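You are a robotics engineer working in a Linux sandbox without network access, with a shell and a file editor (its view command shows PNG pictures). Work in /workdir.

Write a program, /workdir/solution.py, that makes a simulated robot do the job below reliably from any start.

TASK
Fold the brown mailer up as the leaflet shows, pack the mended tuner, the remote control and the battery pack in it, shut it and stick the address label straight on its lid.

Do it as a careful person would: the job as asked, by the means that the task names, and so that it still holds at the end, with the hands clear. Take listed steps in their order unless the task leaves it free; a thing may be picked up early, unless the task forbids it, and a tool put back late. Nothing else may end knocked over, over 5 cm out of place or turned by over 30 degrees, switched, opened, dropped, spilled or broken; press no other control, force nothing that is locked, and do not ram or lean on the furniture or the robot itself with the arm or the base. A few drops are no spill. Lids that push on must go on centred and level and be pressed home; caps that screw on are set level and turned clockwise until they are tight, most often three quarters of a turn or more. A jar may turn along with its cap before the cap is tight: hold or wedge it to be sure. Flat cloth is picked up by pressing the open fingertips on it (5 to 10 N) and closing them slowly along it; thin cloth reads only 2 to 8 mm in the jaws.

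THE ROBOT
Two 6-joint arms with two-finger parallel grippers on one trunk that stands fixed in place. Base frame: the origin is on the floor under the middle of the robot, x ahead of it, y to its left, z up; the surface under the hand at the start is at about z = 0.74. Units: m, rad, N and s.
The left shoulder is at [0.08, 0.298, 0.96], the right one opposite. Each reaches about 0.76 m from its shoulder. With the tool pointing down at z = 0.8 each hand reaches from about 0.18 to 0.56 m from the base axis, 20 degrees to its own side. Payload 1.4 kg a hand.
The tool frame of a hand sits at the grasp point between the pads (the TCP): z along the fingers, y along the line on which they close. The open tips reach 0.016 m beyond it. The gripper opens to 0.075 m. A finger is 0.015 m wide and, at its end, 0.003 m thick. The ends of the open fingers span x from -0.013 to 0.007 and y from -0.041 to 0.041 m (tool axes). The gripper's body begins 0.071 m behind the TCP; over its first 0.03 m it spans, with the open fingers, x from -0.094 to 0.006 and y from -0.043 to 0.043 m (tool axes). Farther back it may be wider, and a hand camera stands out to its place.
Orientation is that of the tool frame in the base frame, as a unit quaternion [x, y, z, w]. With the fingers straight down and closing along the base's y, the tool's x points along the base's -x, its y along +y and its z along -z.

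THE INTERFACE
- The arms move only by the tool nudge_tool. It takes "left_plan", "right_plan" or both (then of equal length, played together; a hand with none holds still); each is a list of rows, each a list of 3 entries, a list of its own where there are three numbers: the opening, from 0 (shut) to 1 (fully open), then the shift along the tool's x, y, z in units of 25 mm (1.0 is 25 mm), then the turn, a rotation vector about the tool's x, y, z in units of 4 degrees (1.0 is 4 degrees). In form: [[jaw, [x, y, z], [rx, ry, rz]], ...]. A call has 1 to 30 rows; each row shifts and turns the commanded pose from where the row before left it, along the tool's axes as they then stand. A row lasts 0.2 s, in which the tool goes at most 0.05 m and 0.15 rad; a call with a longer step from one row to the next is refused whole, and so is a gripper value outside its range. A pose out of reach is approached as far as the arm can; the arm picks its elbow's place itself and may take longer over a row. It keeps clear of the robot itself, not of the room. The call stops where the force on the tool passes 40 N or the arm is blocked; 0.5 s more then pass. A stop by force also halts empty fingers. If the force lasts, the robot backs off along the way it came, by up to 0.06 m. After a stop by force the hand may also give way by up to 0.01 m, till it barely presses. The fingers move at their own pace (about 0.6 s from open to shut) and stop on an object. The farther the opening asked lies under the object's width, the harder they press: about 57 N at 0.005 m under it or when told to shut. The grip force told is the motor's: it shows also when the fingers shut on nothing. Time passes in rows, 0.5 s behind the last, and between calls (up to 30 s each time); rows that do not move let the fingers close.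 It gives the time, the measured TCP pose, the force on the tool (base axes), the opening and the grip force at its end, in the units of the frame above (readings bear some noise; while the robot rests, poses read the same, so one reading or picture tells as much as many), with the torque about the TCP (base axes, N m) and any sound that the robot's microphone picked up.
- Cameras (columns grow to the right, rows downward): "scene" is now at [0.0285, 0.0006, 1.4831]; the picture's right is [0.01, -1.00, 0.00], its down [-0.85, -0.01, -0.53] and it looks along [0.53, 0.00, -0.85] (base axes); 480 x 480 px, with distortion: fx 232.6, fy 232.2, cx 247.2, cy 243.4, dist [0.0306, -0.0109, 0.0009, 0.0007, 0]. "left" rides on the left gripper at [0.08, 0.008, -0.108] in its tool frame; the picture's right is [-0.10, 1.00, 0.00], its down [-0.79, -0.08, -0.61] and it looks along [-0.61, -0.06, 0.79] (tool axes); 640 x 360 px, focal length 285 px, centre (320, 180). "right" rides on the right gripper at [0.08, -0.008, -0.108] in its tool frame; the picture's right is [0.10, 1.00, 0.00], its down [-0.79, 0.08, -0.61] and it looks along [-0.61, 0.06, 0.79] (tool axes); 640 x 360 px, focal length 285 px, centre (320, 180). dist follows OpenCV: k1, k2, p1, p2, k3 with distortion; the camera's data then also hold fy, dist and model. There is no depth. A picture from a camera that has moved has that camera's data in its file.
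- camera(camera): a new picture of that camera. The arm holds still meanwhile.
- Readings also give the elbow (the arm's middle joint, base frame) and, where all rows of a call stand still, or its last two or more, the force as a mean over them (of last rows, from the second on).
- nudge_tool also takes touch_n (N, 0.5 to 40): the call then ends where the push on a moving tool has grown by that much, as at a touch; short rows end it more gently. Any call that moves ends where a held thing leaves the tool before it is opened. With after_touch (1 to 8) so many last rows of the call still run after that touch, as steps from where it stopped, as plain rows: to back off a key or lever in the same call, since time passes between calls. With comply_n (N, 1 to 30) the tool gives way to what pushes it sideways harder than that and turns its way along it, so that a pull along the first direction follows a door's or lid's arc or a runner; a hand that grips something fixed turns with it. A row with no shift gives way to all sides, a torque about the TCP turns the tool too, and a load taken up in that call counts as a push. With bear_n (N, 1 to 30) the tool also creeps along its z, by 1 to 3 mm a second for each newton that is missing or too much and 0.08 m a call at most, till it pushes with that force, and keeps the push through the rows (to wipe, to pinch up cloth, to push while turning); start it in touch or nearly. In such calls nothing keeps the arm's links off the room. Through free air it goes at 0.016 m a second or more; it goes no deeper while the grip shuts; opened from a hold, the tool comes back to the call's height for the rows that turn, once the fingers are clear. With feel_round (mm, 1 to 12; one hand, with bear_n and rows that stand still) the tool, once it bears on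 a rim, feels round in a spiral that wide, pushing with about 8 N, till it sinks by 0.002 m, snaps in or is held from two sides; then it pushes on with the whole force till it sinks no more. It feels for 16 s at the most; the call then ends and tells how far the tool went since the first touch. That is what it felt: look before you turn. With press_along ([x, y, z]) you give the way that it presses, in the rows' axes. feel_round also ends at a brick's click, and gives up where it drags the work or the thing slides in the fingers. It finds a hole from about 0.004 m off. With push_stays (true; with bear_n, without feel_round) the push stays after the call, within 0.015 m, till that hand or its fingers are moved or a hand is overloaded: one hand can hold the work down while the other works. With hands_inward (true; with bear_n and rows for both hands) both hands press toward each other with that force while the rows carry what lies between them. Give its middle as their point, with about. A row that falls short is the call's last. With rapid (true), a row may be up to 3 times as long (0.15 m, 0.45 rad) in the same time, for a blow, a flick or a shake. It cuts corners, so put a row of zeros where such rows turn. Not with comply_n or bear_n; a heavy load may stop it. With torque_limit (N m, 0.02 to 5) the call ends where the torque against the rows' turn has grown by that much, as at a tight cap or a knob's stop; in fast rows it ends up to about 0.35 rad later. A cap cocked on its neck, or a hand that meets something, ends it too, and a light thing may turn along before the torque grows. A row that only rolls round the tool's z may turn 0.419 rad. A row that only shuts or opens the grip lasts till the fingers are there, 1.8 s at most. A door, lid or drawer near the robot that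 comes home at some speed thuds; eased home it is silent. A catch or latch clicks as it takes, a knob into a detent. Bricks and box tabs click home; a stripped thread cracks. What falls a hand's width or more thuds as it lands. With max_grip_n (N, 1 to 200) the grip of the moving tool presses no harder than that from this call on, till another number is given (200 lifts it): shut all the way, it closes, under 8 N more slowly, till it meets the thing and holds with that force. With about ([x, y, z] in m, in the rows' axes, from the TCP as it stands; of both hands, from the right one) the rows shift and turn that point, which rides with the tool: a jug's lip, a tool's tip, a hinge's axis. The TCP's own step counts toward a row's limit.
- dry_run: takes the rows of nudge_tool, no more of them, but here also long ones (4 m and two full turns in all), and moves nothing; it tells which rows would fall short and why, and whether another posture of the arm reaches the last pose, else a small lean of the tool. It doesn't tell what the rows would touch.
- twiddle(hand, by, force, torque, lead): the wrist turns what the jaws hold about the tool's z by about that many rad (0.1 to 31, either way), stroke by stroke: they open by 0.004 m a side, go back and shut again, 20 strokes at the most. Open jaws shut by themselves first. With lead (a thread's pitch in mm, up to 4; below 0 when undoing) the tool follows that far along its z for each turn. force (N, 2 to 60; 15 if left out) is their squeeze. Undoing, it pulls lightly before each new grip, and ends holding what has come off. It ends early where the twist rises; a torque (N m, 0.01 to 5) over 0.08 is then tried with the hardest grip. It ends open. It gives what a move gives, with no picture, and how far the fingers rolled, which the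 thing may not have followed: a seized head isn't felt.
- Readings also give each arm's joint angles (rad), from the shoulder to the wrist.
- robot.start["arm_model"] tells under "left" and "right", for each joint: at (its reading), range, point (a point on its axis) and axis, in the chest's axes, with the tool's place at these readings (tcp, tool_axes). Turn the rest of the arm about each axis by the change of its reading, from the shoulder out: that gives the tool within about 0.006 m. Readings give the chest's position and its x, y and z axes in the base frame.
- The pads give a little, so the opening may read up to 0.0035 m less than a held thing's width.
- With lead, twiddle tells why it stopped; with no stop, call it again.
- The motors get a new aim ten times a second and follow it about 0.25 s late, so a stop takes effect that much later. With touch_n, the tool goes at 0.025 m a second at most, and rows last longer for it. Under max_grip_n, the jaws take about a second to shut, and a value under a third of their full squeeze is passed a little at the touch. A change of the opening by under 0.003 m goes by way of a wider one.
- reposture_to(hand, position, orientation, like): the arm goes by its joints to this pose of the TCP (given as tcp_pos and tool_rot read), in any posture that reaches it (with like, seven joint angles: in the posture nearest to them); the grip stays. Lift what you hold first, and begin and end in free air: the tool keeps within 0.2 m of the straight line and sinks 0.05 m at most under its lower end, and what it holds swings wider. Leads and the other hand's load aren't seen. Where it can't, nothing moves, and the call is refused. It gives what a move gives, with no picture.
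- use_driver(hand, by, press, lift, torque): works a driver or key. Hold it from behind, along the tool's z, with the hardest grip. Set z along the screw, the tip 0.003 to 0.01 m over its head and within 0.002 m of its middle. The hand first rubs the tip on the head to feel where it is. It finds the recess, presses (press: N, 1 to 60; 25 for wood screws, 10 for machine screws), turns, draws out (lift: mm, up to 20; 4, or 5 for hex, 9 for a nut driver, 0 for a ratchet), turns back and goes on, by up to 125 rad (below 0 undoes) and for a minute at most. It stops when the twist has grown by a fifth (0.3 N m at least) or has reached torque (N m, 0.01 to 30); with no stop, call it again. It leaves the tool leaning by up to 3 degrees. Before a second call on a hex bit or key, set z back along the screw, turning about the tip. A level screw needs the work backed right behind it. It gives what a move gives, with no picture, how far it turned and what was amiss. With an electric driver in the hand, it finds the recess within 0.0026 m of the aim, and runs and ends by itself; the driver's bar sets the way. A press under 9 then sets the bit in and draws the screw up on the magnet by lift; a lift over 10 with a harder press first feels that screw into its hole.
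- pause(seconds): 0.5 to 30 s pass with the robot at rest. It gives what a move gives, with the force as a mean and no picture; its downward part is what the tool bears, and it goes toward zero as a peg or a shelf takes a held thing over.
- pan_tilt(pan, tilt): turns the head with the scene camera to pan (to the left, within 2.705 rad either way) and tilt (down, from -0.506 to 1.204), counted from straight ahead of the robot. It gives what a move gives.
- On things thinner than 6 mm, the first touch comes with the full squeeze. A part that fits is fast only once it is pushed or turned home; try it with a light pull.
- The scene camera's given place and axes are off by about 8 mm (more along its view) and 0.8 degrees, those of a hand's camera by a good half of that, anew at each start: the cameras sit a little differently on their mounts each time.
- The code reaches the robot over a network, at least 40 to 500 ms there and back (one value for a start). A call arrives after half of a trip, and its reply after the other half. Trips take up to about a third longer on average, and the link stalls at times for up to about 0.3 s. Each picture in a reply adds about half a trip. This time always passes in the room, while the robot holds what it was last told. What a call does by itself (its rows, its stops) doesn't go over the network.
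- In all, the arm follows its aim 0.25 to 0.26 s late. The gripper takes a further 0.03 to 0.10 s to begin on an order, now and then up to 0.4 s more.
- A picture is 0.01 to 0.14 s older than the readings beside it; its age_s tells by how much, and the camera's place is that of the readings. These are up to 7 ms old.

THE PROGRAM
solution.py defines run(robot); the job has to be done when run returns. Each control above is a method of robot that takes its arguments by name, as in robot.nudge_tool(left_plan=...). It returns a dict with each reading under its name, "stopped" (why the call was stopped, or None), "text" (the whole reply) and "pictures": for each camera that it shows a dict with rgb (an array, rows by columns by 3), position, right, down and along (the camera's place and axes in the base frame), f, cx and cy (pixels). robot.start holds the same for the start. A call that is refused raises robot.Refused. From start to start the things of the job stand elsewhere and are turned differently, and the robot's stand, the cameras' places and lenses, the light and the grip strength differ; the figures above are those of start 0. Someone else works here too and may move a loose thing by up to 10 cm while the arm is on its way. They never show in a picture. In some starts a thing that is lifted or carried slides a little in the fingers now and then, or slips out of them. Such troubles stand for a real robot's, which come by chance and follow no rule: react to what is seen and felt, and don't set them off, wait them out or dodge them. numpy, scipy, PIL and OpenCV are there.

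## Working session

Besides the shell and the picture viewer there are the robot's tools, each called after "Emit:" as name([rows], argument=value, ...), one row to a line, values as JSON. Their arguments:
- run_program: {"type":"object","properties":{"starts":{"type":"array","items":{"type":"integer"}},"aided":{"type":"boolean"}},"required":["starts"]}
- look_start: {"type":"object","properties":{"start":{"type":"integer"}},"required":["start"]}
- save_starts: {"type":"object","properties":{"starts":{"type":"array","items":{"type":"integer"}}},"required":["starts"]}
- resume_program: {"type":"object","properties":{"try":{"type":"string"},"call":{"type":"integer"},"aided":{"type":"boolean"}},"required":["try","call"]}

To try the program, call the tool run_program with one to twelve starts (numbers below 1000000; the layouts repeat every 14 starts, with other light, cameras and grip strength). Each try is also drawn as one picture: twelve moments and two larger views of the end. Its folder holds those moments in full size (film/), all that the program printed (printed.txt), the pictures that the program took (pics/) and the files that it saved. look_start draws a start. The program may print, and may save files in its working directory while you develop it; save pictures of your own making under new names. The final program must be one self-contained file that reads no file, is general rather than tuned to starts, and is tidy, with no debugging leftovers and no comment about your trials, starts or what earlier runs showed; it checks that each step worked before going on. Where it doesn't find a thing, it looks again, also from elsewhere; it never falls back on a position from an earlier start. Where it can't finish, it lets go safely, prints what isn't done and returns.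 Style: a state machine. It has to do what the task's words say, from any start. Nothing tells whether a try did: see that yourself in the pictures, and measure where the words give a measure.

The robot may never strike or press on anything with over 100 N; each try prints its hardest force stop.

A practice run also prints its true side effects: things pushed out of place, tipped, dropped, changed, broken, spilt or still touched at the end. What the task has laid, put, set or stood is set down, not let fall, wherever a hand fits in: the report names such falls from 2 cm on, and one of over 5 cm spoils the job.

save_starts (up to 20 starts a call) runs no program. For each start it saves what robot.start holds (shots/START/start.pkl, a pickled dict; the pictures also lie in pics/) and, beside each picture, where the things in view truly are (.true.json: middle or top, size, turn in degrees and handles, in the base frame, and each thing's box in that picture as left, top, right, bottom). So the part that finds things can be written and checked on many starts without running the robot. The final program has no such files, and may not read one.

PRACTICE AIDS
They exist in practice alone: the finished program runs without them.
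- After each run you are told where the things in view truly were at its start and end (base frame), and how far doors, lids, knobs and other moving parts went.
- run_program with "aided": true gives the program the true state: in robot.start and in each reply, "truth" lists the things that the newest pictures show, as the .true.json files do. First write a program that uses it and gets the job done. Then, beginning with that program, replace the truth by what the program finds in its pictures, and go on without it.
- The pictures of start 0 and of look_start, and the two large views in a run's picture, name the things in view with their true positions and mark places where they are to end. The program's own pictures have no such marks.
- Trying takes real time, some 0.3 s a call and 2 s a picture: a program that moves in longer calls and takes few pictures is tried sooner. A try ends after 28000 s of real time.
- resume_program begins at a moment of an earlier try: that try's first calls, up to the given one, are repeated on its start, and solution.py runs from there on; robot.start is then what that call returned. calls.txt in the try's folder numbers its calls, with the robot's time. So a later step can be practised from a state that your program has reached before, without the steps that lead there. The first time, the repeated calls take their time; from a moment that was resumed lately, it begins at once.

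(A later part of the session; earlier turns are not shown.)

```bash
cd /workdir && ls src && wc -l src/[a-z]_*.py src/dev.py && cat src/a_motion.py
```

```text
a_motion.py
b_cam.py
c_blank.py
d_mailer.py
d_track.py
d_wares.py
dev.py
e_bench.py
exp60.py
exp61.py
exp62.py
exp63.py
exp64.py
exp65.py
exp66.py
exp70.py
g_walls.py
h_sides.py
i_goods.py
j_lid.py
k_label.py
kin.py
z_machine.py
   348 src/a_motion.py
    44 src/b_cam.py
   243 src/c_blank.py
    50 src/d_mailer.py
   196 src/d_track.py
    52 src/d_wares.py
   161 src/e_bench.py
   188 src/g_walls.py
   216 src/h_sides.py
   238 src/i_goods.py
   125 src/j_lid.py
   107 src/k_label.py
    11 src/z_machine.py
   147 src/dev.py
  2126 total
import re
from collections import Counter, namedtuple
from contextlib import suppress

import cv2
import numpy as np
from scipy import ndimage
from scipy.optimize import least_squares
from scipy.spatial import KDTree
from scipy.spatial.transform import Rotation

# ---------------------------------------------------------------- geometry

X, Y, Z = np.eye(3)
HANDS = ("left", "right")
DOWN = np.diag([-1.0, 1.0, -1.0])
TIP = np.array([0.0, 0.0, 0.016])  # end of the fingers in the tool frame
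JAW_MAX = 0.075


def vec(*v):
    return np.array(v, float)


def unit(v):
    return np.asarray(v, float) / np.linalg.norm(v)


def expm(w):
    return cv2.Rodrigues(np.asarray(w, float))[0]


def logm(R):
    return Rotation.from_matrix(R).as_rotvec()


def rot(axis, deg):
    return expm(unit(axis) * np.radians(deg))


def sind(deg):
    return np.sin(np.radians(deg))


def cosd(deg):
    return np.cos(np.radians(deg))


def wrap(deg, period=360.0):
    return (deg + period / 2) % period - period / 2


def ori(yaw=0.0, pitch=0.0, roll=0.0):
    """Fingers down, leaned by pitch toward the heading yaw, then rolled about themselves."""
    return rot(Z, yaw) @ rot(Y, -pitch) @ DOWN @ rot(Z, roll)


def corners(low, high):
    return np.stack(np.meshgrid(*zip(low, high)), -1).reshape(-1, len(low))


def rod(a, b, radius):
    """Points that span a rod with round ends."""
    ball = radius * np.array([unit(np.subtract(way, 1)) for way in np.ndindex(3, 3, 3) if way != (1, 1, 1)])
    return np.vstack([a + ball, b + ball])


def newton_step(misses, x, size=1e-5):
    """One Gauss-Newton step toward the least squares of misses(x)."""
    r = misses(x)
    J = np.array([misses(x + size * e) - r for e in np.eye(len(x))]).T / size
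    return x - np.linalg.lstsq(J, r, rcond=None)[0]


class Failed(Exception):
    """A step did not work."""


def require(condition, otherwise):
    if not condition:
        raise Failed(otherwise)


# ---------------------------------------------------------------- arms

JOINTS = [0, 1, 3, 4, 5, 6]
STIFFNESS = vec(80, 80, 80, 10, 10, 10)  # N m / rad
LAG = vec(0, 0, 0, 0.45, 0.45, 0.45)  # rows by which the wrist follows later than the arm
PLAY = np.radians([0.22, 0.09, 0.0, 0.04, 0.09, 0.08])  # by which a link trails its motor
# An arm's errors: link angles minus motor readings (6), shift of the tool (3), shift and turn of the camera's mount (6).
ERROR_GUESS = np.r_[np.radians([0.0, 0.0, 0.4, 0.0, 0.0, 0.0]), np.zeros(9)]
ERROR_SPREAD = np.r_[np.radians([0.5, 0.5, 0.5, 3.0, 3.0, 3.0]), [0.002] * 3, [0.004] * 3, [0.008] * 3]
MIDDLE_POSTURE = vec(0.0, 0.55, 1.5, 0.9, 1.57, 0.0)
LIMIT_MARGIN = 0.10
MOST_STRAIN = vec(0.098, 0.28)  # m, rad; a hand that trails its aim by much more counts as blocked
WRIST, CAMERA = vec(-0.044, 0, -0.185), vec(0.08, 0, -0.124)  # from the fingertips, in the tool's axes
FINGER = (((0.007, 0), (-0.007, 0), (-0.04, 0.037), (-0.06, 0.051), (-0.06, 0.085), (0.007, 0.085)),  # x and depth behind the tip
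          ((-0.06, 0.051), (-0.094, 0.062), (-0.094, 0.085), (-0.06, 0.085)))


def off_beam(p, R):
    """The nearest place ahead of p at which a hand's camera and wrist clear the beam that carries the arms."""
    needs = [0.15 + np.sqrt(radius ** 2 - max(0, z - 0.89) ** 2) - x
             for (x, _, z), radius in ((p + R @ CAMERA, 0.043), (p + R @ WRIST, 0.062)) if z < 0.89 + radius]
    return p + max([0, *needs]) * X


class Pose:
    """Where the fingertips are to be, the opening, and the force that they are to exert."""

    def __init__(self, p, R, jaw=0.0, push=(0, 0, 0)):
        self.p, self.R, self.jaw, self.push = np.array(p, float), R, jaw, np.array(push, float)

    def but(self, by=(0, 0, 0), jaw=None, push=(0, 0, 0)):
        return Pose(self.p + by, self.R, self.jaw if jaw is None else jaw, push)

    def toward(self, other, s):
        return Pose(self.p + s * (other.p - self.p), self.R @ expm(s * logm(self.R.T @ other.R)),
                    self.jaw + s * (other.jaw - self.jaw), self.push + s * (other.push - self.push))


class Arm:
    def __init__(self, start, hand):
        model, chest = start["arm_model"][hand], np.array(start["chest position"])
        self.hand = hand
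        self.side = 1 if hand == "left" else -1
        self.q0 = np.array(model["at"])[JOINTS]
        self.limits = np.array(model["range"])[JOINTS] + [LIMIT_MARGIN, -LIMIT_MARGIN]
        self.limits[2, 0] = 0.42  # the elbow stays bent
        self.points = np.array(model["point"])[JOINTS] + chest
        self.axes = np.array([unit(model["axis"][j]) for j in JOINTS])
        self.R0 = Rotation.from_matrix(np.array(model["tool_axes"]).T).as_matrix()
        self.p0 = np.array(model["tcp"]) + chest + self.R0 @ TIP
        self.read(start)
        self.sent, self.aim_known = Pose(self.p0 - self.R0 @ TIP, self.R0, self.width), True
        self.way = np.zeros(6)
        self.set_errors(ERROR_GUESS)
        self.miss = 0.0
        self.q_goal = self.drawn = self.q.copy()
        self.goal = Pose(*self.true_fk(self.q)[:2], self.width)

    def read(self, reply):
        self.q = np.array(reply[self.hand + "_joint angles"])[JOINTS]
        self.width = reply[self.hand + "_gripper_width"]
        self.force = np.array(reply[self.hand + "_ft_force"])

    def aim_is_reading(self, reply):
        self.sent = Pose(reply[self.hand + "_tcp_pos"], Rotation.from_quat(reply[self.hand + "_tool_rot"]).as_matrix(), self.sent.jaw)
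        self.aim_known = False

    def chain(self, q):
        """Fingertip place and tool axes, and a point and the direction of each joint's axis."""
        R, t = np.eye(3), np.zeros(3)
        points, axes = np.zeros((6, 3)), np.zeros((6, 3))
        for i in range(6):
            points[i], axes[i] = R @ self.points[i] + t, R @ self.axes[i]
            R = R @ expm(self.axes[i] * (q[i] - self.q0[i]))
            t = points[i] - R @ self.points[i]
        return R @ self.p0 + t, R @ self.R0, points, axes

    def fk(self, q):
        """Fingertip place, tool axes and Jacobian as the robot itself reckons them."""
        p, R, points, axes = self.chain(q)
        a, r = axes.T, (p - points).T
        return p, R, np.concatenate([a[[1, 2, 0]] * r[[2, 0, 1]] - a[[2, 0, 1]] * r[[1, 2, 0]], a])

    def set_errors(self, errors):
        self.errors, self.offset, self.mount = errors, errors[:6], errors[9:]
        self.shift = errors[6:9] + self.fk(MIDDLE_POSTURE)[0] - self.fk(MIDDLE_POSTURE + self.offset)[0]

    def true_fk(self, q):
        p, R, J = self.fk(q + self.offset)
        return p + self.shift, R, J

    def solve(self, p, R, q=None):
        """Joint readings that bring the fingertips to a pose, and by how much they miss it."""
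        q = (self.q_goal if q is None else q).copy()
        weight = vec(1, 1, 1, 0.1, 0.1, 0.1)
        for _ in range(60):
            pc, Rc, J = self.true_fk(q)
            e = weight * np.r_[p - pc, logm(R @ Rc.T)]
            J = weight[:, None] * J
            dq = np.linalg.solve(J.T @ J + 2e-5 * np.eye(6), J.T @ e)
            stuck = ((q <= self.limits[:, 0]) & (dq < 0)) | ((q >= self.limits[:, 1]) & (dq > 0))
            if stuck.any():
                J[:, stuck] = 0
                dq = np.linalg.solve(J.T @ J + 2e-5 * np.eye(6), J.T @ e)
            if np.abs(dq).max() < 1e-4:
                break
            q = np.clip(q + dq * min(1.0, 0.3 / np.abs(dq).max()), *self.limits.T)
        return q, np.linalg.norm(e)

    def reaches(self, pose):
        """Whether the hand can take a pose, clear of the beam that carries the arms."""
        wrist, camera = pose.p + pose.R @ WRIST, pose.p + pose.R @ CAMERA
        return wrist[0] > 0.215 and camera[0] > 0.19 and self.solve(pose.p, pose.R, self.facing(pose.p))[1] < 0.001

    def facing(self, p):
        """The middle posture, turned toward a point."""
        return MIDDLE_POSTURE + np.radians([self.bearing(p), 0, 0, 0, 0, 0])

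    def bearing(self, p):
        return np.degrees(np.arctan2(p[1] - self.points[0, 1], p[0] - self.points[0, 0]))

    def friction(self, q):
        """How far each joint trails its aim (rad); the shoulder's share grows with its load."""
        shoulder = np.clip(0.0165 + 0.016 * np.sin(q[1]), 0.010, 0.031)
        return vec(0.005, shoulder, 0.0175, 0.015, 0.0125, 0.0125) + PLAY

    @property
    def now(self):
        return Pose(*self.true_fk(self.q - PLAY * self.way)[:2], self.goal.jaw)

    def parts(self):
        """The arm as it stands, as convex clouds of points."""
        p, R, points, axes = self.chain(self.q + self.offset)
        wrist = p + R @ WRIST
        shoulder, elbow, forearm = [point + axes[3] * (axes[3] @ (wrist - point)) for point in points[1:4]]
        hand = [[(x, s * (self.width / 2 + thick), -d) for x, d in profile for thick in (0, 0.003 + 0.28 * d)] for s in (1, -1) for profile in FINGER]
        hand += [corners((-0.096, -0.05, -0.125), (0.008, 0.05, -0.075)), rod(WRIST, vec(-0.044, 0, -0.13), 0.036),
                 rod(vec(-0.02, 0, -0.138), CAMERA, 0.014), rod(CAMERA, CAMERA + [0.01, 0, -0.015], 0.028)]
        parts = [p + np.array(part) @ R.T for part in hand]
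        parts += [rod(wrist, wrist + self.side * 0.07 * axes[4], 0.042), rod(wrist, forearm, 0.048), rod(forearm, elbow, 0.05), rod(elbow, shoulder, 0.06)]
        return [part + self.shift for part in parts]

    def aims(self, poses, lead):
        """Aims for a run of poses; each joint's aim leads by its friction and by the push asked for."""
        aims = []
        if not self.goal.push.any():
            self.drawn = self.q - PLAY * self.way
        for pose in poses:
            q, miss = self.solve(pose.p, pose.R)
            self.miss = max(self.miss, miss)
            J = self.fk(q)[2]
            give = J[:3].T @ pose.push / STIFFNESS
            give /= max(1.0, *np.linalg.norm((J @ give).reshape(2, 3), axis=1) / MOST_STRAIN)
            change = q + 0.2 * give - self.drawn
            moving = np.abs(change) > 0.002
            self.way = np.where(moving, np.sign(change), self.way)
            self.drawn = self.drawn + change * moving
            aim = np.clip(q + lead * self.way * self.friction(q) + give + LAG * (q - self.q_goal), *(self.limits + [-0.03, 0.03]).T)
            p, R, _ = self.fk(aim)
            aims.append(Pose(off_beam(p, R) - R @ TIP, R, pose.jaw))
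            self.q_goal, self.goal = q, pose
        return aims

    def row(self, aim):
        shift = self.sent.R.T @ (aim.p - self.sent.p)
        turn = np.degrees(logm(self.sent.R.T @ aim.R))
        self.sent = aim
        return [float(np.clip(aim.jaw / JAW_MAX, 0, 1)), (shift / 0.025).tolist(), (turn / 4).tolist()]


def between(first, keys, shift, turn, load=np.inf):
    """Fills in steps between keys, each {arm: Pose}, so that none is longer than the bounds."""
    last, steps = dict(first), []
    for key in keys:
        n = 1
        for arm, pose in key.items():
            was = last[arm]
            size = max(np.linalg.norm(pose.p - was.p) / shift, np.linalg.norm(logm(was.R.T @ pose.R)) / turn,
                       np.linalg.norm(pose.push - was.push) / load)
            n = max(n, int(np.ceil(size - 1e-6)))
        steps += [{arm: was.toward(key.get(arm, was), i / n) for arm, was in last.items()} for i in range(1, n + 1)]
        last.update(key)
    return steps


class Body:
    def __init__(self, robot):
        self.robot = robot
        self.arms = {hand: Arm(robot.start, hand) for hand in HANDS}
        self.left, self.right = self.arms["left"], self.arms["right"]
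        self.both = (self.left, self.right)
        self.reply = robot.start
        self.clicks, self.still = 0, False

    def other(self, arm):
        return self.right if arm is self.left else self.left

    def take(self, reply):
        self.reply = reply
        self.clicks += sum(line.count("click") for line in reply["text"].splitlines() if line.startswith("heard"))
        for arm in self.both:
            arm.read(reply)
            if "commanded pose is now the measured one" in reply["text"] or arm.hand + " hand out of reach" in reply["text"]:
                arm.aim_is_reading(reply)

    def agree_on_aims(self):
        """After a stop or a row that fell short the robot's aim is known only roughly, so it is set anew."""
        for arm in self.both:
            if not arm.aim_known:
                with suppress(self.robot.Refused):
                    reply = self.robot.reposture_to(hand=arm.hand, position=arm.sent.p.tolist(), like=self.reply[arm.hand + "_joint angles"],
                                                    orientation=Rotation.from_matrix(arm.sent.R).as_quat().tolist())
                    arm.aim_known = True
                    self.take(reply)

    def move(self, *keys, speed=0.12, rest=1, lead=1.0, **options):
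        """Goes through keys, each {arm: Pose}; the arms of one key arrive together."""
        arms = [arm for arm in self.arms.values() if any(arm in key for key in keys)]
        steps = between({arm: arm.goal for arm in arms}, keys, 0.2 * speed, min(0.1, 0.02 + speed), min(2.5, 40 * speed))
        steps += steps[-1:] * rest
        for i in range(0, len(steps), 26):
            aims = zip(*[arm.aims([step[arm] for step in steps[i:i + 26]], lead) for arm in arms])
            self.play([dict(zip(arms, aim)) for aim in aims], options)

    def settle(self):
        """Waits till the arms have stopped swinging."""
        for _ in range(5):
            if self.still:
                return
            before = [arm.q for arm in self.both]
            self.take(self.robot.pause(seconds=0.5))
            self.still = np.allclose(before, [arm.q for arm in self.both], atol=0.0065)

    def catch_up(self, arms, within=0.004):
        """Hands that friction has held back pull harder, till they are level with their goals."""
        for _ in range(3):
            behind = {arm: (arm.goal.p - arm.now.p) * [1, 1, 0] for arm in arms}
            if max(np.linalg.norm(lag) for lag in behind.values()) < within:
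                return
            self.move({arm: arm.goal.but(push=arm.goal.push + np.clip(170 * lag, -3, 3)) for arm, lag in behind.items()}, speed=0.03)

    def grip(self, arms, jaw, force=200, rest=3):
        """Sets the opening of some hands, which otherwise go on as they are."""
        self.move({arm: arm.goal.but(jaw=jaw, push=arm.goal.push) for arm in arms}, rest=rest, max_grip_n=force)

    def play(self, aims, options):
        """Sends aims as rows. Goes on gently after the fingers have lost touch, and once after a jolt; any other stop fails the step."""
        self.still, jolts = False, 0
        while aims:
            before = {arm: arm.sent for arm in self.both}
            aims = between({arm: arm.sent for arm in aims[0]}, aims, 0.049, 0.148)
            plans = {arm.hand + "_plan": [arm.row(aim[arm]) for aim in aims[:30]] for arm in aims[0]}
            self.take(self.robot.nudge_tool(**plans, **options))
            stopped, stop = self.reply["stopped"], re.search(r"stopped in row (\d+).*(left the tool|passed its limit)", self.reply["text"])
            self.agree_on_aims()
            jolts += bool(stop) and stop[2] != "left the tool"
            if stop and jolts < 2:
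                aims = [{**before, **aim} for aim in aims[int(stop[1]) - 1:]]
                aims[:1] = between({arm: arm.sent.but(jaw=aim.jaw) for arm, aim in aims[0].items()}, aims[:1], 0.007, 0.06)
            elif stopped:
                for arm in self.both:
                    arm.q_goal, arm.goal = arm.q.copy(), arm.now
                raise Failed(f"the arms were {stopped}")
            else:
                aims = aims[30:]
```

```bash
cd /workdir && cat src/e_bench.py src/z_machine.py src/dev.py
```

```text
# ---------------------------------------------------------------- working at the mailer

TABLE = 0.74
WINGS = LEFT_WING, RIGHT_WING = ("wing", 1), ("wing", -1)


class Bench(Body):
    def __init__(self, robot):
        super().__init__(robot)
        self.head, self.box, self.folds = None, None, dict.fromkeys(PANELS, 0.0)
        self.fast = {}  # the folds that can no longer move

    def parked(self, arm):
        return Pose([0.25, arm.side * 0.5, 0.95], ori(arm.side * 25), JAW_MAX)

    def park(self):
        self.move({arm: self.parked(arm) for arm in self.both}, speed=0.2)

    def look(self, arm=None):
        """A picture from a hand or from the head, with the robot's own parts marked."""
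        self.settle()
        name = arm.hand if arm else "scene"
        picture = self.robot.camera(camera=name)["pictures"][name]
        view = HandView(picture, arm) if arm else View(picture)
        if self.head and not arm:
            view.p, view.R = self.head
        grey = view.rgb[..., 0] < 1.5 * view.rgb[..., 2] + 10
        view.robot = grown(silhouette(view, [SLAB] + self.left.parts() + self.right.parts()), 8 if arm else 3) & grey
        return view

    def viewpoint(self, arm, target, turn, pitch, roll, distance):
        """A pose in which the hand's camera looks at a point, pitched no further than the arm needs."""
        for more in range(0, 60, 5):
            R = ori(arm.bearing(target) + arm.side * turn, pitch + more, arm.side * roll)
            pose = Pose(target - R @ (CAMERA + distance * unit([-0.61, 0, 0.79])), R, JAW_MAX)
            pose.p += [max(0, 0.2 - (pose.p + R @ CAMERA)[0], 0.22 - (pose.p + R @ WRIST)[0]), 0, max(0, target[2] + 0.05 - pose.p[2])]
            if arm.reaches(pose):
                break
        return pose

    def find_blank(self):
        """The head looks for the flat blank; gives its picture."""
        self.park()
        for pan, tilt in ((0.0, 1.05), (0.15, 1.15), (-0.15, 0.95)):
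            self.take(self.robot.pan_tilt(pan=pan, tilt=tilt))
            self.head, self.still = None, False
            view = self.look()
            self.box = match_creases(view, Frame([0.35, 0, TABLE], 0), 0.2, np.arange(-50, 51, 2))[0]
            if read_blank(view, self.box):
                return view
        raise Failed("the flat mailer is not to be seen")

    def measure_arms(self):
        """Each hand's camera looks at the blank from several sides, which tells where the fingers truly are."""
        read, tips = [], {}
        for arm in self.both:
            views, nearer = [], min(0, 0.4 * arm.side * self.box.o[1]) * vec(1, -arm.side, 0)
            for u, v, *outlook in ((0.0, 0.0, 15, -15, -10, 0.26), (0.01, 0.03, -25, 5, 20, 0.22), (0.03, 0.0, 5, -10, 70, 0.22),
                                   (0.0, -0.05, 5, 20, 0, 0.23), (0.11, 0.02, 25, 0, -20, 0.24), (0.02, 0.08, 30, -10, -40, 0.21)):
                self.move({arm: self.viewpoint(arm, self.box.out([u, arm.side * v, 0]) + nearer, *outlook)}, speed=0.18)
                views.append(self.look(arm))
                if read_blank(views[-1], self.box):
                    read.append(views[-1])
                    self.box = fit_arms([view for view in read if view.arm is arm], self.box, {})
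            tips[arm] = find_fingertips(views)
            self.move({arm: arm.goal.but(by=0.08 * Z)}, {arm: self.parked(arm)}, speed=0.2)
        require(read, "the hands' cameras do not find the mailer")
        self.box = fit_arms(read, self.box, tips)
        agreeing = [view.arm for view in read if np.median(np.abs(line_misses(view, self.box, view.seen))) < 3]
        require(min(map(agreeing.count, self.both)) >= 5, "the hands' pictures of the mailer do not agree")

    def measure_head(self, earlier):
        """Places the head's camera by the blank, which must not have moved since an earlier picture; gives the new one."""
        view = self.look()
        require(read_blank(view, self.box) and np.median(np.abs(line_misses(view, self.box, earlier.seen))) < 0.6,
                "the mailer moved while the arms were measured")
        self.head = view.p, view.R
        return view

    def match_mailer(self, reach, guesses):
        """All cameras look where the mailer lies and how its panels stand, searching from guessed folds by {panel: degrees either way}."""
        views = [self.look(arm) for arm in (*self.both, None)]
        reach = {panel: deg for panel, deg in reach.items() if panel not in self.fast}
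        frame, folds, fit = max((track_mailer(views, self.box, {**guess, **self.fast}, reach) for guess in guesses), key=lambda found: found[2])
        require(fit > 0.2, "the mailer does not look as it should")
        self.box = frame
        self.folds.update({panel: folds[panel] for panel in ("lid", "tuck", *WINGS, *reach)} | self.fast)

    def locate(self, *loose, within=0.05):
        """Looks at the mailer; the loose panels may stand well off where they are expected."""
        before = self.box
        self.match_mailer({"back": 6} | {panel: {"back": 12, "front": 12, "lid": 18}.get(panel, 32) for panel in loose}, [self.folds])
        require(np.linalg.norm(self.box.o - before.o) < within, "the mailer has moved")

    # -- poses and small skills

    def at(self, p, R, jaw=0.0, push=(0, 0, 0), finger=0):
        """A pose given in the mailer's axes; with finger 1 or -1, p is the place of that fingertip."""
        R = self.box.R @ R
        return Pose(self.box.out(p) - finger * jaw / 2 * R[:, 1], R, jaw, self.box.R @ vec(*push))

    def on(self, panel, folds, p, R, jaw=0.0, push=(0, 0, 0), finger=0):
        """A pose given on the flat blank, carried along with a panel."""
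        turn, shift = placement(panel, folds)
        return self.at(turn @ vec(*p) + shift, turn @ R, jaw, turn @ vec(*push), finger)

    def hold_down(self, arm, pose, force):
        self.move({arm: pose.but(0.012 * Z)}, speed=0.15)
        self.move({arm: pose}, speed=0.025)
        self.move({arm: pose.but(push=-force * Z)})

    def let_up(self, arm, height=0.03):
        self.move({arm: arm.goal.but()}, {arm: arm.goal.but(height * Z)})

    def let_go(self, arms, jaw):
        """Hands ease off where they are and open."""
        self.move({arm: arm.now for arm in arms}, lead=0)
        self.move({arm: arm.goal.but(jaw=jaw) for arm in arms}, rest=3, lead=0, max_grip_n=200)

    def lies_at(self, goal, distance=0.012, angle=4):
        return np.linalg.norm(goal.o - self.box.o) < distance and abs(goal.yaw - self.box.yaw) < angle

    def slide(self, arms, goal):
        """Hands that have hold of the mailer slide it to a frame."""
        start = self.box
        grips = {arm: (start.into(arm.goal.p), start.R.T @ arm.goal.R, arm.goal.jaw) for arm in arms}
        keys = []
        for share in np.linspace(0.2, 1, 5):
            self.box = start.toward(goal, share)
            keys.append({arm: self.at(*grip) for arm, grip in grips.items()})
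        self.move(*keys, speed=0.07)

    def bear_on(self, arm, force):
        """A hand that has hold of the mailer presses it on the table."""
        self.move({arm: arm.goal.but(push=-0.6 * force * Z)}, speed=0.04)
        self.move({arm: arm.goal.but(arm.now.p - arm.goal.p, push=-force * Z)})

    def drag(self, goal, u, v, z):
        """Both hands press on the mailer, one each side of its middle, and slide it to a frame."""
        def spot(arm, share):
            return self.box.toward(goal, share).out([u, arm.side * v, z])

        def hands(share, up=0.0, down=0.0, pull=0.0):
            return {arm: Pose(spot(arm, share) + up * Z, ori(-arm.side * 60, 24), 0.0,
                              pull * unit(spot(arm, share + 0.01) - spot(arm, share)) - down * Z) for arm in self.both}

        for _ in range(3):
            if self.lies_at(goal):
                return
            self.move(hands(0, 0.06), speed=0.2)
            self.locate()
            self.move(hands(0, 0.012))
            self.move(hands(0), hands(0, down=4), speed=0.025)
            self.move(*[hands(share, down=4, pull=2) for share in np.linspace(0, 1, 6)], speed=0.06)
            self.catch_up(self.both)
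            self.move(hands(1), hands(1, 0.07))
            self.box = goal
            self.locate(within=0.2)
        require(self.lies_at(goal, 0.02, 7), "the mailer could not be slid into place")


class Job(Label):
    def survey(self):
        first_view = self.find_blank()
        self.measure_arms()
        view = self.measure_head(first_view)
        self.goods = {thing: self.seek(thing, self.left, TABLE, view) for thing in BERTHS}
        self.map_table(view)
        self.choose_places()
        return "make_room"

# ---------------------------------------------------------------- development helpers
import pickle, time, io
_cks = open('cks.pkl', 'wb')
np.set_printoptions(precision=4, suppress=True, linewidth=220)
SHORT = {'front wall': 'F', 'back wall': 'B', 'lid': 'Lid', 'tuck flap': 'T', 'left front ear': 'lfe', 'right front ear': 'rfe', 'left back ear': 'lbe', 'right back ear': 'rbe',
         'left outer wall': 'lo', 'left wall top': 'lt', 'left inner wall': 'li', 'right outer wall': 'ro', 'right wall top': 'rt', 'right inner wall': 'ri', 'left lid wing': 'lw', 'right lid wing': 'rw'}
TR = {}
FRESH = set(); SEEN = set()
_log = open('log.txt', 'w')
_print = print
def print(*a):
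    _print(*a, file=_log, flush=True)
def note(r):
    FRESH.clear()
    for t in r.get('truth') or []:
        TR[t['name']] = t; FRESH.add(t['name']); SEEN.add(t['name'])
    extra = [l for l in r['text'].split('\n') if not l.startswith(('t:', 'left_', 'right_', 'chest', 'head', 'left joints', 'right joints', 'taken', 'stops so far'))]
    if extra: print('   !!', ' | '.join(extra)[:400])
_take = Body.take
def take(self, r):
    _take(self, r); note(r)
    for a in self.arms.values():
        if getattr(a, 'miss', 0) > 0.002: print('   !! miss', a.hand, round(a.miss * 1000), np.degrees(a.q_goal).round().astype(int)); a.miss = 0
    b = io.BytesIO(); keep = self.__dict__.pop('views', None); _P(b).dump((self, dict(TR), self.robot.n))
    if keep is not None: self.views = keep
    pickle.dump((self.robot.n, b.getvalue()), _cks); _cks.flush()
    if HALT and r['stopped'] and ('limit' in r['text'] or 'blocked' in r['text']): show(self, 'HALT'); raise SystemExit
HALT = False
Body.take = take
def true_box():
    t = TR['brown mailer']
    return vec(*t['centre'][:2], 0.74), rot(Z, t['yaw'] + 90)
def show(b, tag='', who='lr'):
    t = TR['brown mailer']; o, R = b.box.o, b.box.R
    s = ' '.join(f"{v}={TR['brown mailer ' + k]['now']:.0f}" for k, v in SHORT.items() if 'brown mailer ' + k in FRESH and abs(TR['brown mailer ' + k]['now'] - SHOWN.get(k, 0)) > 1.2 and not SHOWN.update({k: TR['brown mailer ' + k]['now']}))
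    f = lambda v: '(' + ','.join(f'{round(x * 1000)}' for x in v) + ')'
    print(f"#{b.robot.n} {tag}: {f(t['centre'][:2])}y{t['yaw'] + 90:.0f}{' t%d' % t['tilt'] if t['tilt'] else ''} {s} |", ' '.join(f"{a.hand[0]}e{f(R.T @ (a.now.p - a.goal.p))}F{f(R.T @ a.force / 1000)}" + (f'w{a.width * 1000:.1f}' if 0.0005 < a.width < 0.015 else '') for a in b.arms.values() if a.hand[0] in who))
SHOWN = {}
class Spy:
    def __init__(s, robot): s.r = robot; s.n = 0; s.start = robot.start; s.Refused = robot.Refused; note(robot.start)
    def __getattr__(s, k):
        def f(**kw):
            s.n += 1
            r = getattr(s.r, k)(**kw)
            if k == 'camera': note(r)
            return r
        return f
class _P(pickle.Pickler):
    def persistent_id(s, o):
        if isinstance(o, Spy): return 'robot'
        if isinstance(o, type) and o.__module__ == Spy.__module__ and globals().get(o.__name__) is o: return o.__name__
def freeze(o, name):
    with open(name, 'wb') as f: _P(f).dump(o)
def thaw(name, robot=None):
    u = pickle.Unpickler.__new__(type('U', (pickle.Unpickler,), {'persistent_load': lambda s, k: robot if k == 'robot' else globals()[k]}))
    u.__init__(open(name, 'rb') if isinstance(name, str) else io.BytesIO(name)); return u.load()
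def ck(j, name):
    freeze((j, dict(TR), j.robot.n), f'ck_{name}.pkl'); print(f'## checkpoint {name}: call {j.robot.n} t {j.reply["t"]}')
def stored(path, call):
    f = open(f'/workdir/runs/{path}/cks.pkl', 'rb'); got = None
    while f.peek(1):
        n, b = pickle.load(f)
        if n <= call: got = b
    return got
def resume(robot, path, call=None):
    spy = Spy(robot); fresh = dict(TR)
    j, tr, spy.n = thaw(stored(path, call) if call else '/workdir/runs/' + path + '.pkl', spy); TR.update(tr); TR.update(fresh)
    spy.n = call or spy.n
    if hasattr(type(robot), 'adopt'): robot.adopt(j)
    return j
def retrack(j):
    if hasattr(type(j.robot.r),'adopt'): return
    t=TR['brown mailer']
    if not hasattr(j,'bias'): j.bias=(j.box.o[:2]-t['centre'][:2],j.box.yaw-t['yaw'])
    j.box=Frame([*(j.bias[0]+t['centre'][:2]),TABLE],j.bias[1]+t['yaw'])

import sys
_move = Body.move
def move(self, *keys, **kw):
    fr = sys._getframe(1)
    while fr.f_code.co_name in ('move', 'grip'): fr = fr.f_back
    try: _move(self, *keys, **kw)
    finally:
        if self.box is not None and TR: show(self, f'{fr.f_code.co_name}+{fr.f_lineno - fr.f_code.co_firstlineno}', ''.join(a.hand[0] for a in self.both if any(a in k for k in keys)))
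Body.move = move
def mocked(j): return hasattr(type(j.robot.r), 'adopt')
def true_name(k):
    n, s = (k, 0) if isinstance(k, str) else k
    return 'brown mailer ' + {0: '', 1: 'left ', -1: 'right '}[s] + {'front': 'front wall', 'back': 'back wall', 'tuck': 'tuck flap', 'outer': 'outer wall', 'top': 'wall top', 'inner': 'inner wall', 'wing': 'lid wing'}.get(n, n)
_data = open('looks.pkl', 'wb')
_track, _locate = track_mailer, Bench.locate
def locate(j, *loose, **kw):
    global track_mailer
    if mocked(j): return
    fr = sys._getframe(1); tag = f'{fr.f_code.co_name}+{fr.f_lineno - fr.f_code.co_firstlineno}'; SEEN.clear()
    def track_mailer(views, frame, folds, reach):
        t0 = time.process_time(); B, f, q = _track(views, frame, folds, reach); t0 = time.process_time() - t0
        for v in views: v.rgb = cv2.imencode('.jpg', v.rgb, [cv2.IMWRITE_JPEG_QUALITY, 97])[1]; v.robot = None
        b = io.BytesIO(); _P(b).dump((j, views, loose, {k: TR[k] for k in SEEN})); pickle.dump((j.robot.n, tag, b.getvalue()), _data); _data.flush()
        s = ''
        if 'brown mailer' in SEEN:
            t = TR['brown mailer']; T = Frame([*(t['centre'][:2] + j.bias[0]), TABLE], t['yaw'] + j.bias[1])
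            s = 'err(%.0f,%.0f,%.1f) ' % (*T.into(B.o)[:2] * 1e3, B.yaw - T.yaw)
        tf = {k: TR[true_name(k)]['now'] for k in f if true_name(k) in SEEN}
        print(f'   LOOK#{j.robot.n} {tag} q{q:.2f} {t0:.1f}s mv(%.0f,%.0f,%.0f)' % (*frame.into(B.o)[:2] * 1e3, B.yaw - frame.yaw), s + ' '.join(f"{SHORT[true_name(k)[13:]]}={f[k]:.0f}" + (f'/{tf[k]:.0f}' if k in tf else '') for k in f if k in loose or k in FREE_PANELS and abs(f[k] - tf.get(k, folds[k])) > 4))
        return B, f, q
    _locate(j, *loose, **kw)
Bench.locate = locate
_places = Job.choose_places
def choose_places(j):
    _places(j); print('PLAN', j.flat_place.o[:2].round(3), [np.degrees(a.offset).round(1) for a in j.both if not mocked(j)])
    if TR: t = TR['brown mailer']; j.bias = (j.box.o[:2] - t['centre'][:2], j.box.yaw - t['yaw']); print('bias', j.bias)
Job.choose_places = choose_places
_parking = Job.plan_parking
def plan_parking(j, thing, *zones):
    t0 = time.process_time(); f = j.goods[thing]
    try: r = _parking(j, thing, *zones)
    except Failed: print('PLAN fails', thing.name, f.o, f.yaw); raise
    print('PLAN', thing.name, f.o[:2].round(2), round(wrap(f.yaw, 180)), r[0], '->', r[1].o[:2].round(2), round(r[1].yaw), f'{time.process_time() - t0:.0f}s'); return r
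Job.plan_parking = plan_parking
_find = find_thing
def find_thing(view, thing, near, *a):
    F, m = _find(view, thing, near, *a); t = TR.get(thing.name) if thing.name in FRESH else None
    print(f'   FIND {thing.name[:6]} {getattr(getattr(view, "arm", 0), "hand", "scene")} m{m:.2f}', (F.o[:2] * 1e3).round(), f'{F.yaw:.1f}',
          'err(%.0f,%.0f,%.1f) z%.3f t%d' % (*(F.o[:2] - t['centre'][:2]) * 1e3, wrap(F.yaw - t['yaw'], 90), t['centre'][2], t['tilt']) if t else '')
    return F, m
COUNT = {}
def machine(j, state, until=()):
    global holds, STATE
    if mocked(j):
        holds = lambda *a: True
        globals()['require'] = lambda *a: None
        Body.clicks = property(lambda s: s.robot.n, lambda s, v: None)
    while state not in until:
        print(f'## {state} call {j.robot.n} t {j.reply["t"]:.0f}', time.strftime('%M:%S'))
        STATE = state; COUNT[state] = COUNT.get(state, 0) + 1
        if COUNT[state] > 7 and not mocked(j): print('## LOOP'); return
        try: state = getattr(j, state)()
        except Failed as why:
            print('## FAILED', why); j.look(); j.look(j.left); j.look(j.right); return
    print(f'## {state} call {j.robot.n} t {j.reply["t"]:.0f}')
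def pick(robot, *points):
    for path, call in points:
        TR.clear(); j = resume(robot, path, call)
        if abs(j.reply['t'] - robot.start['t']) < 0.3: return j
    raise SystemExit('no checkpoint at %f' % robot.start['t'])
```

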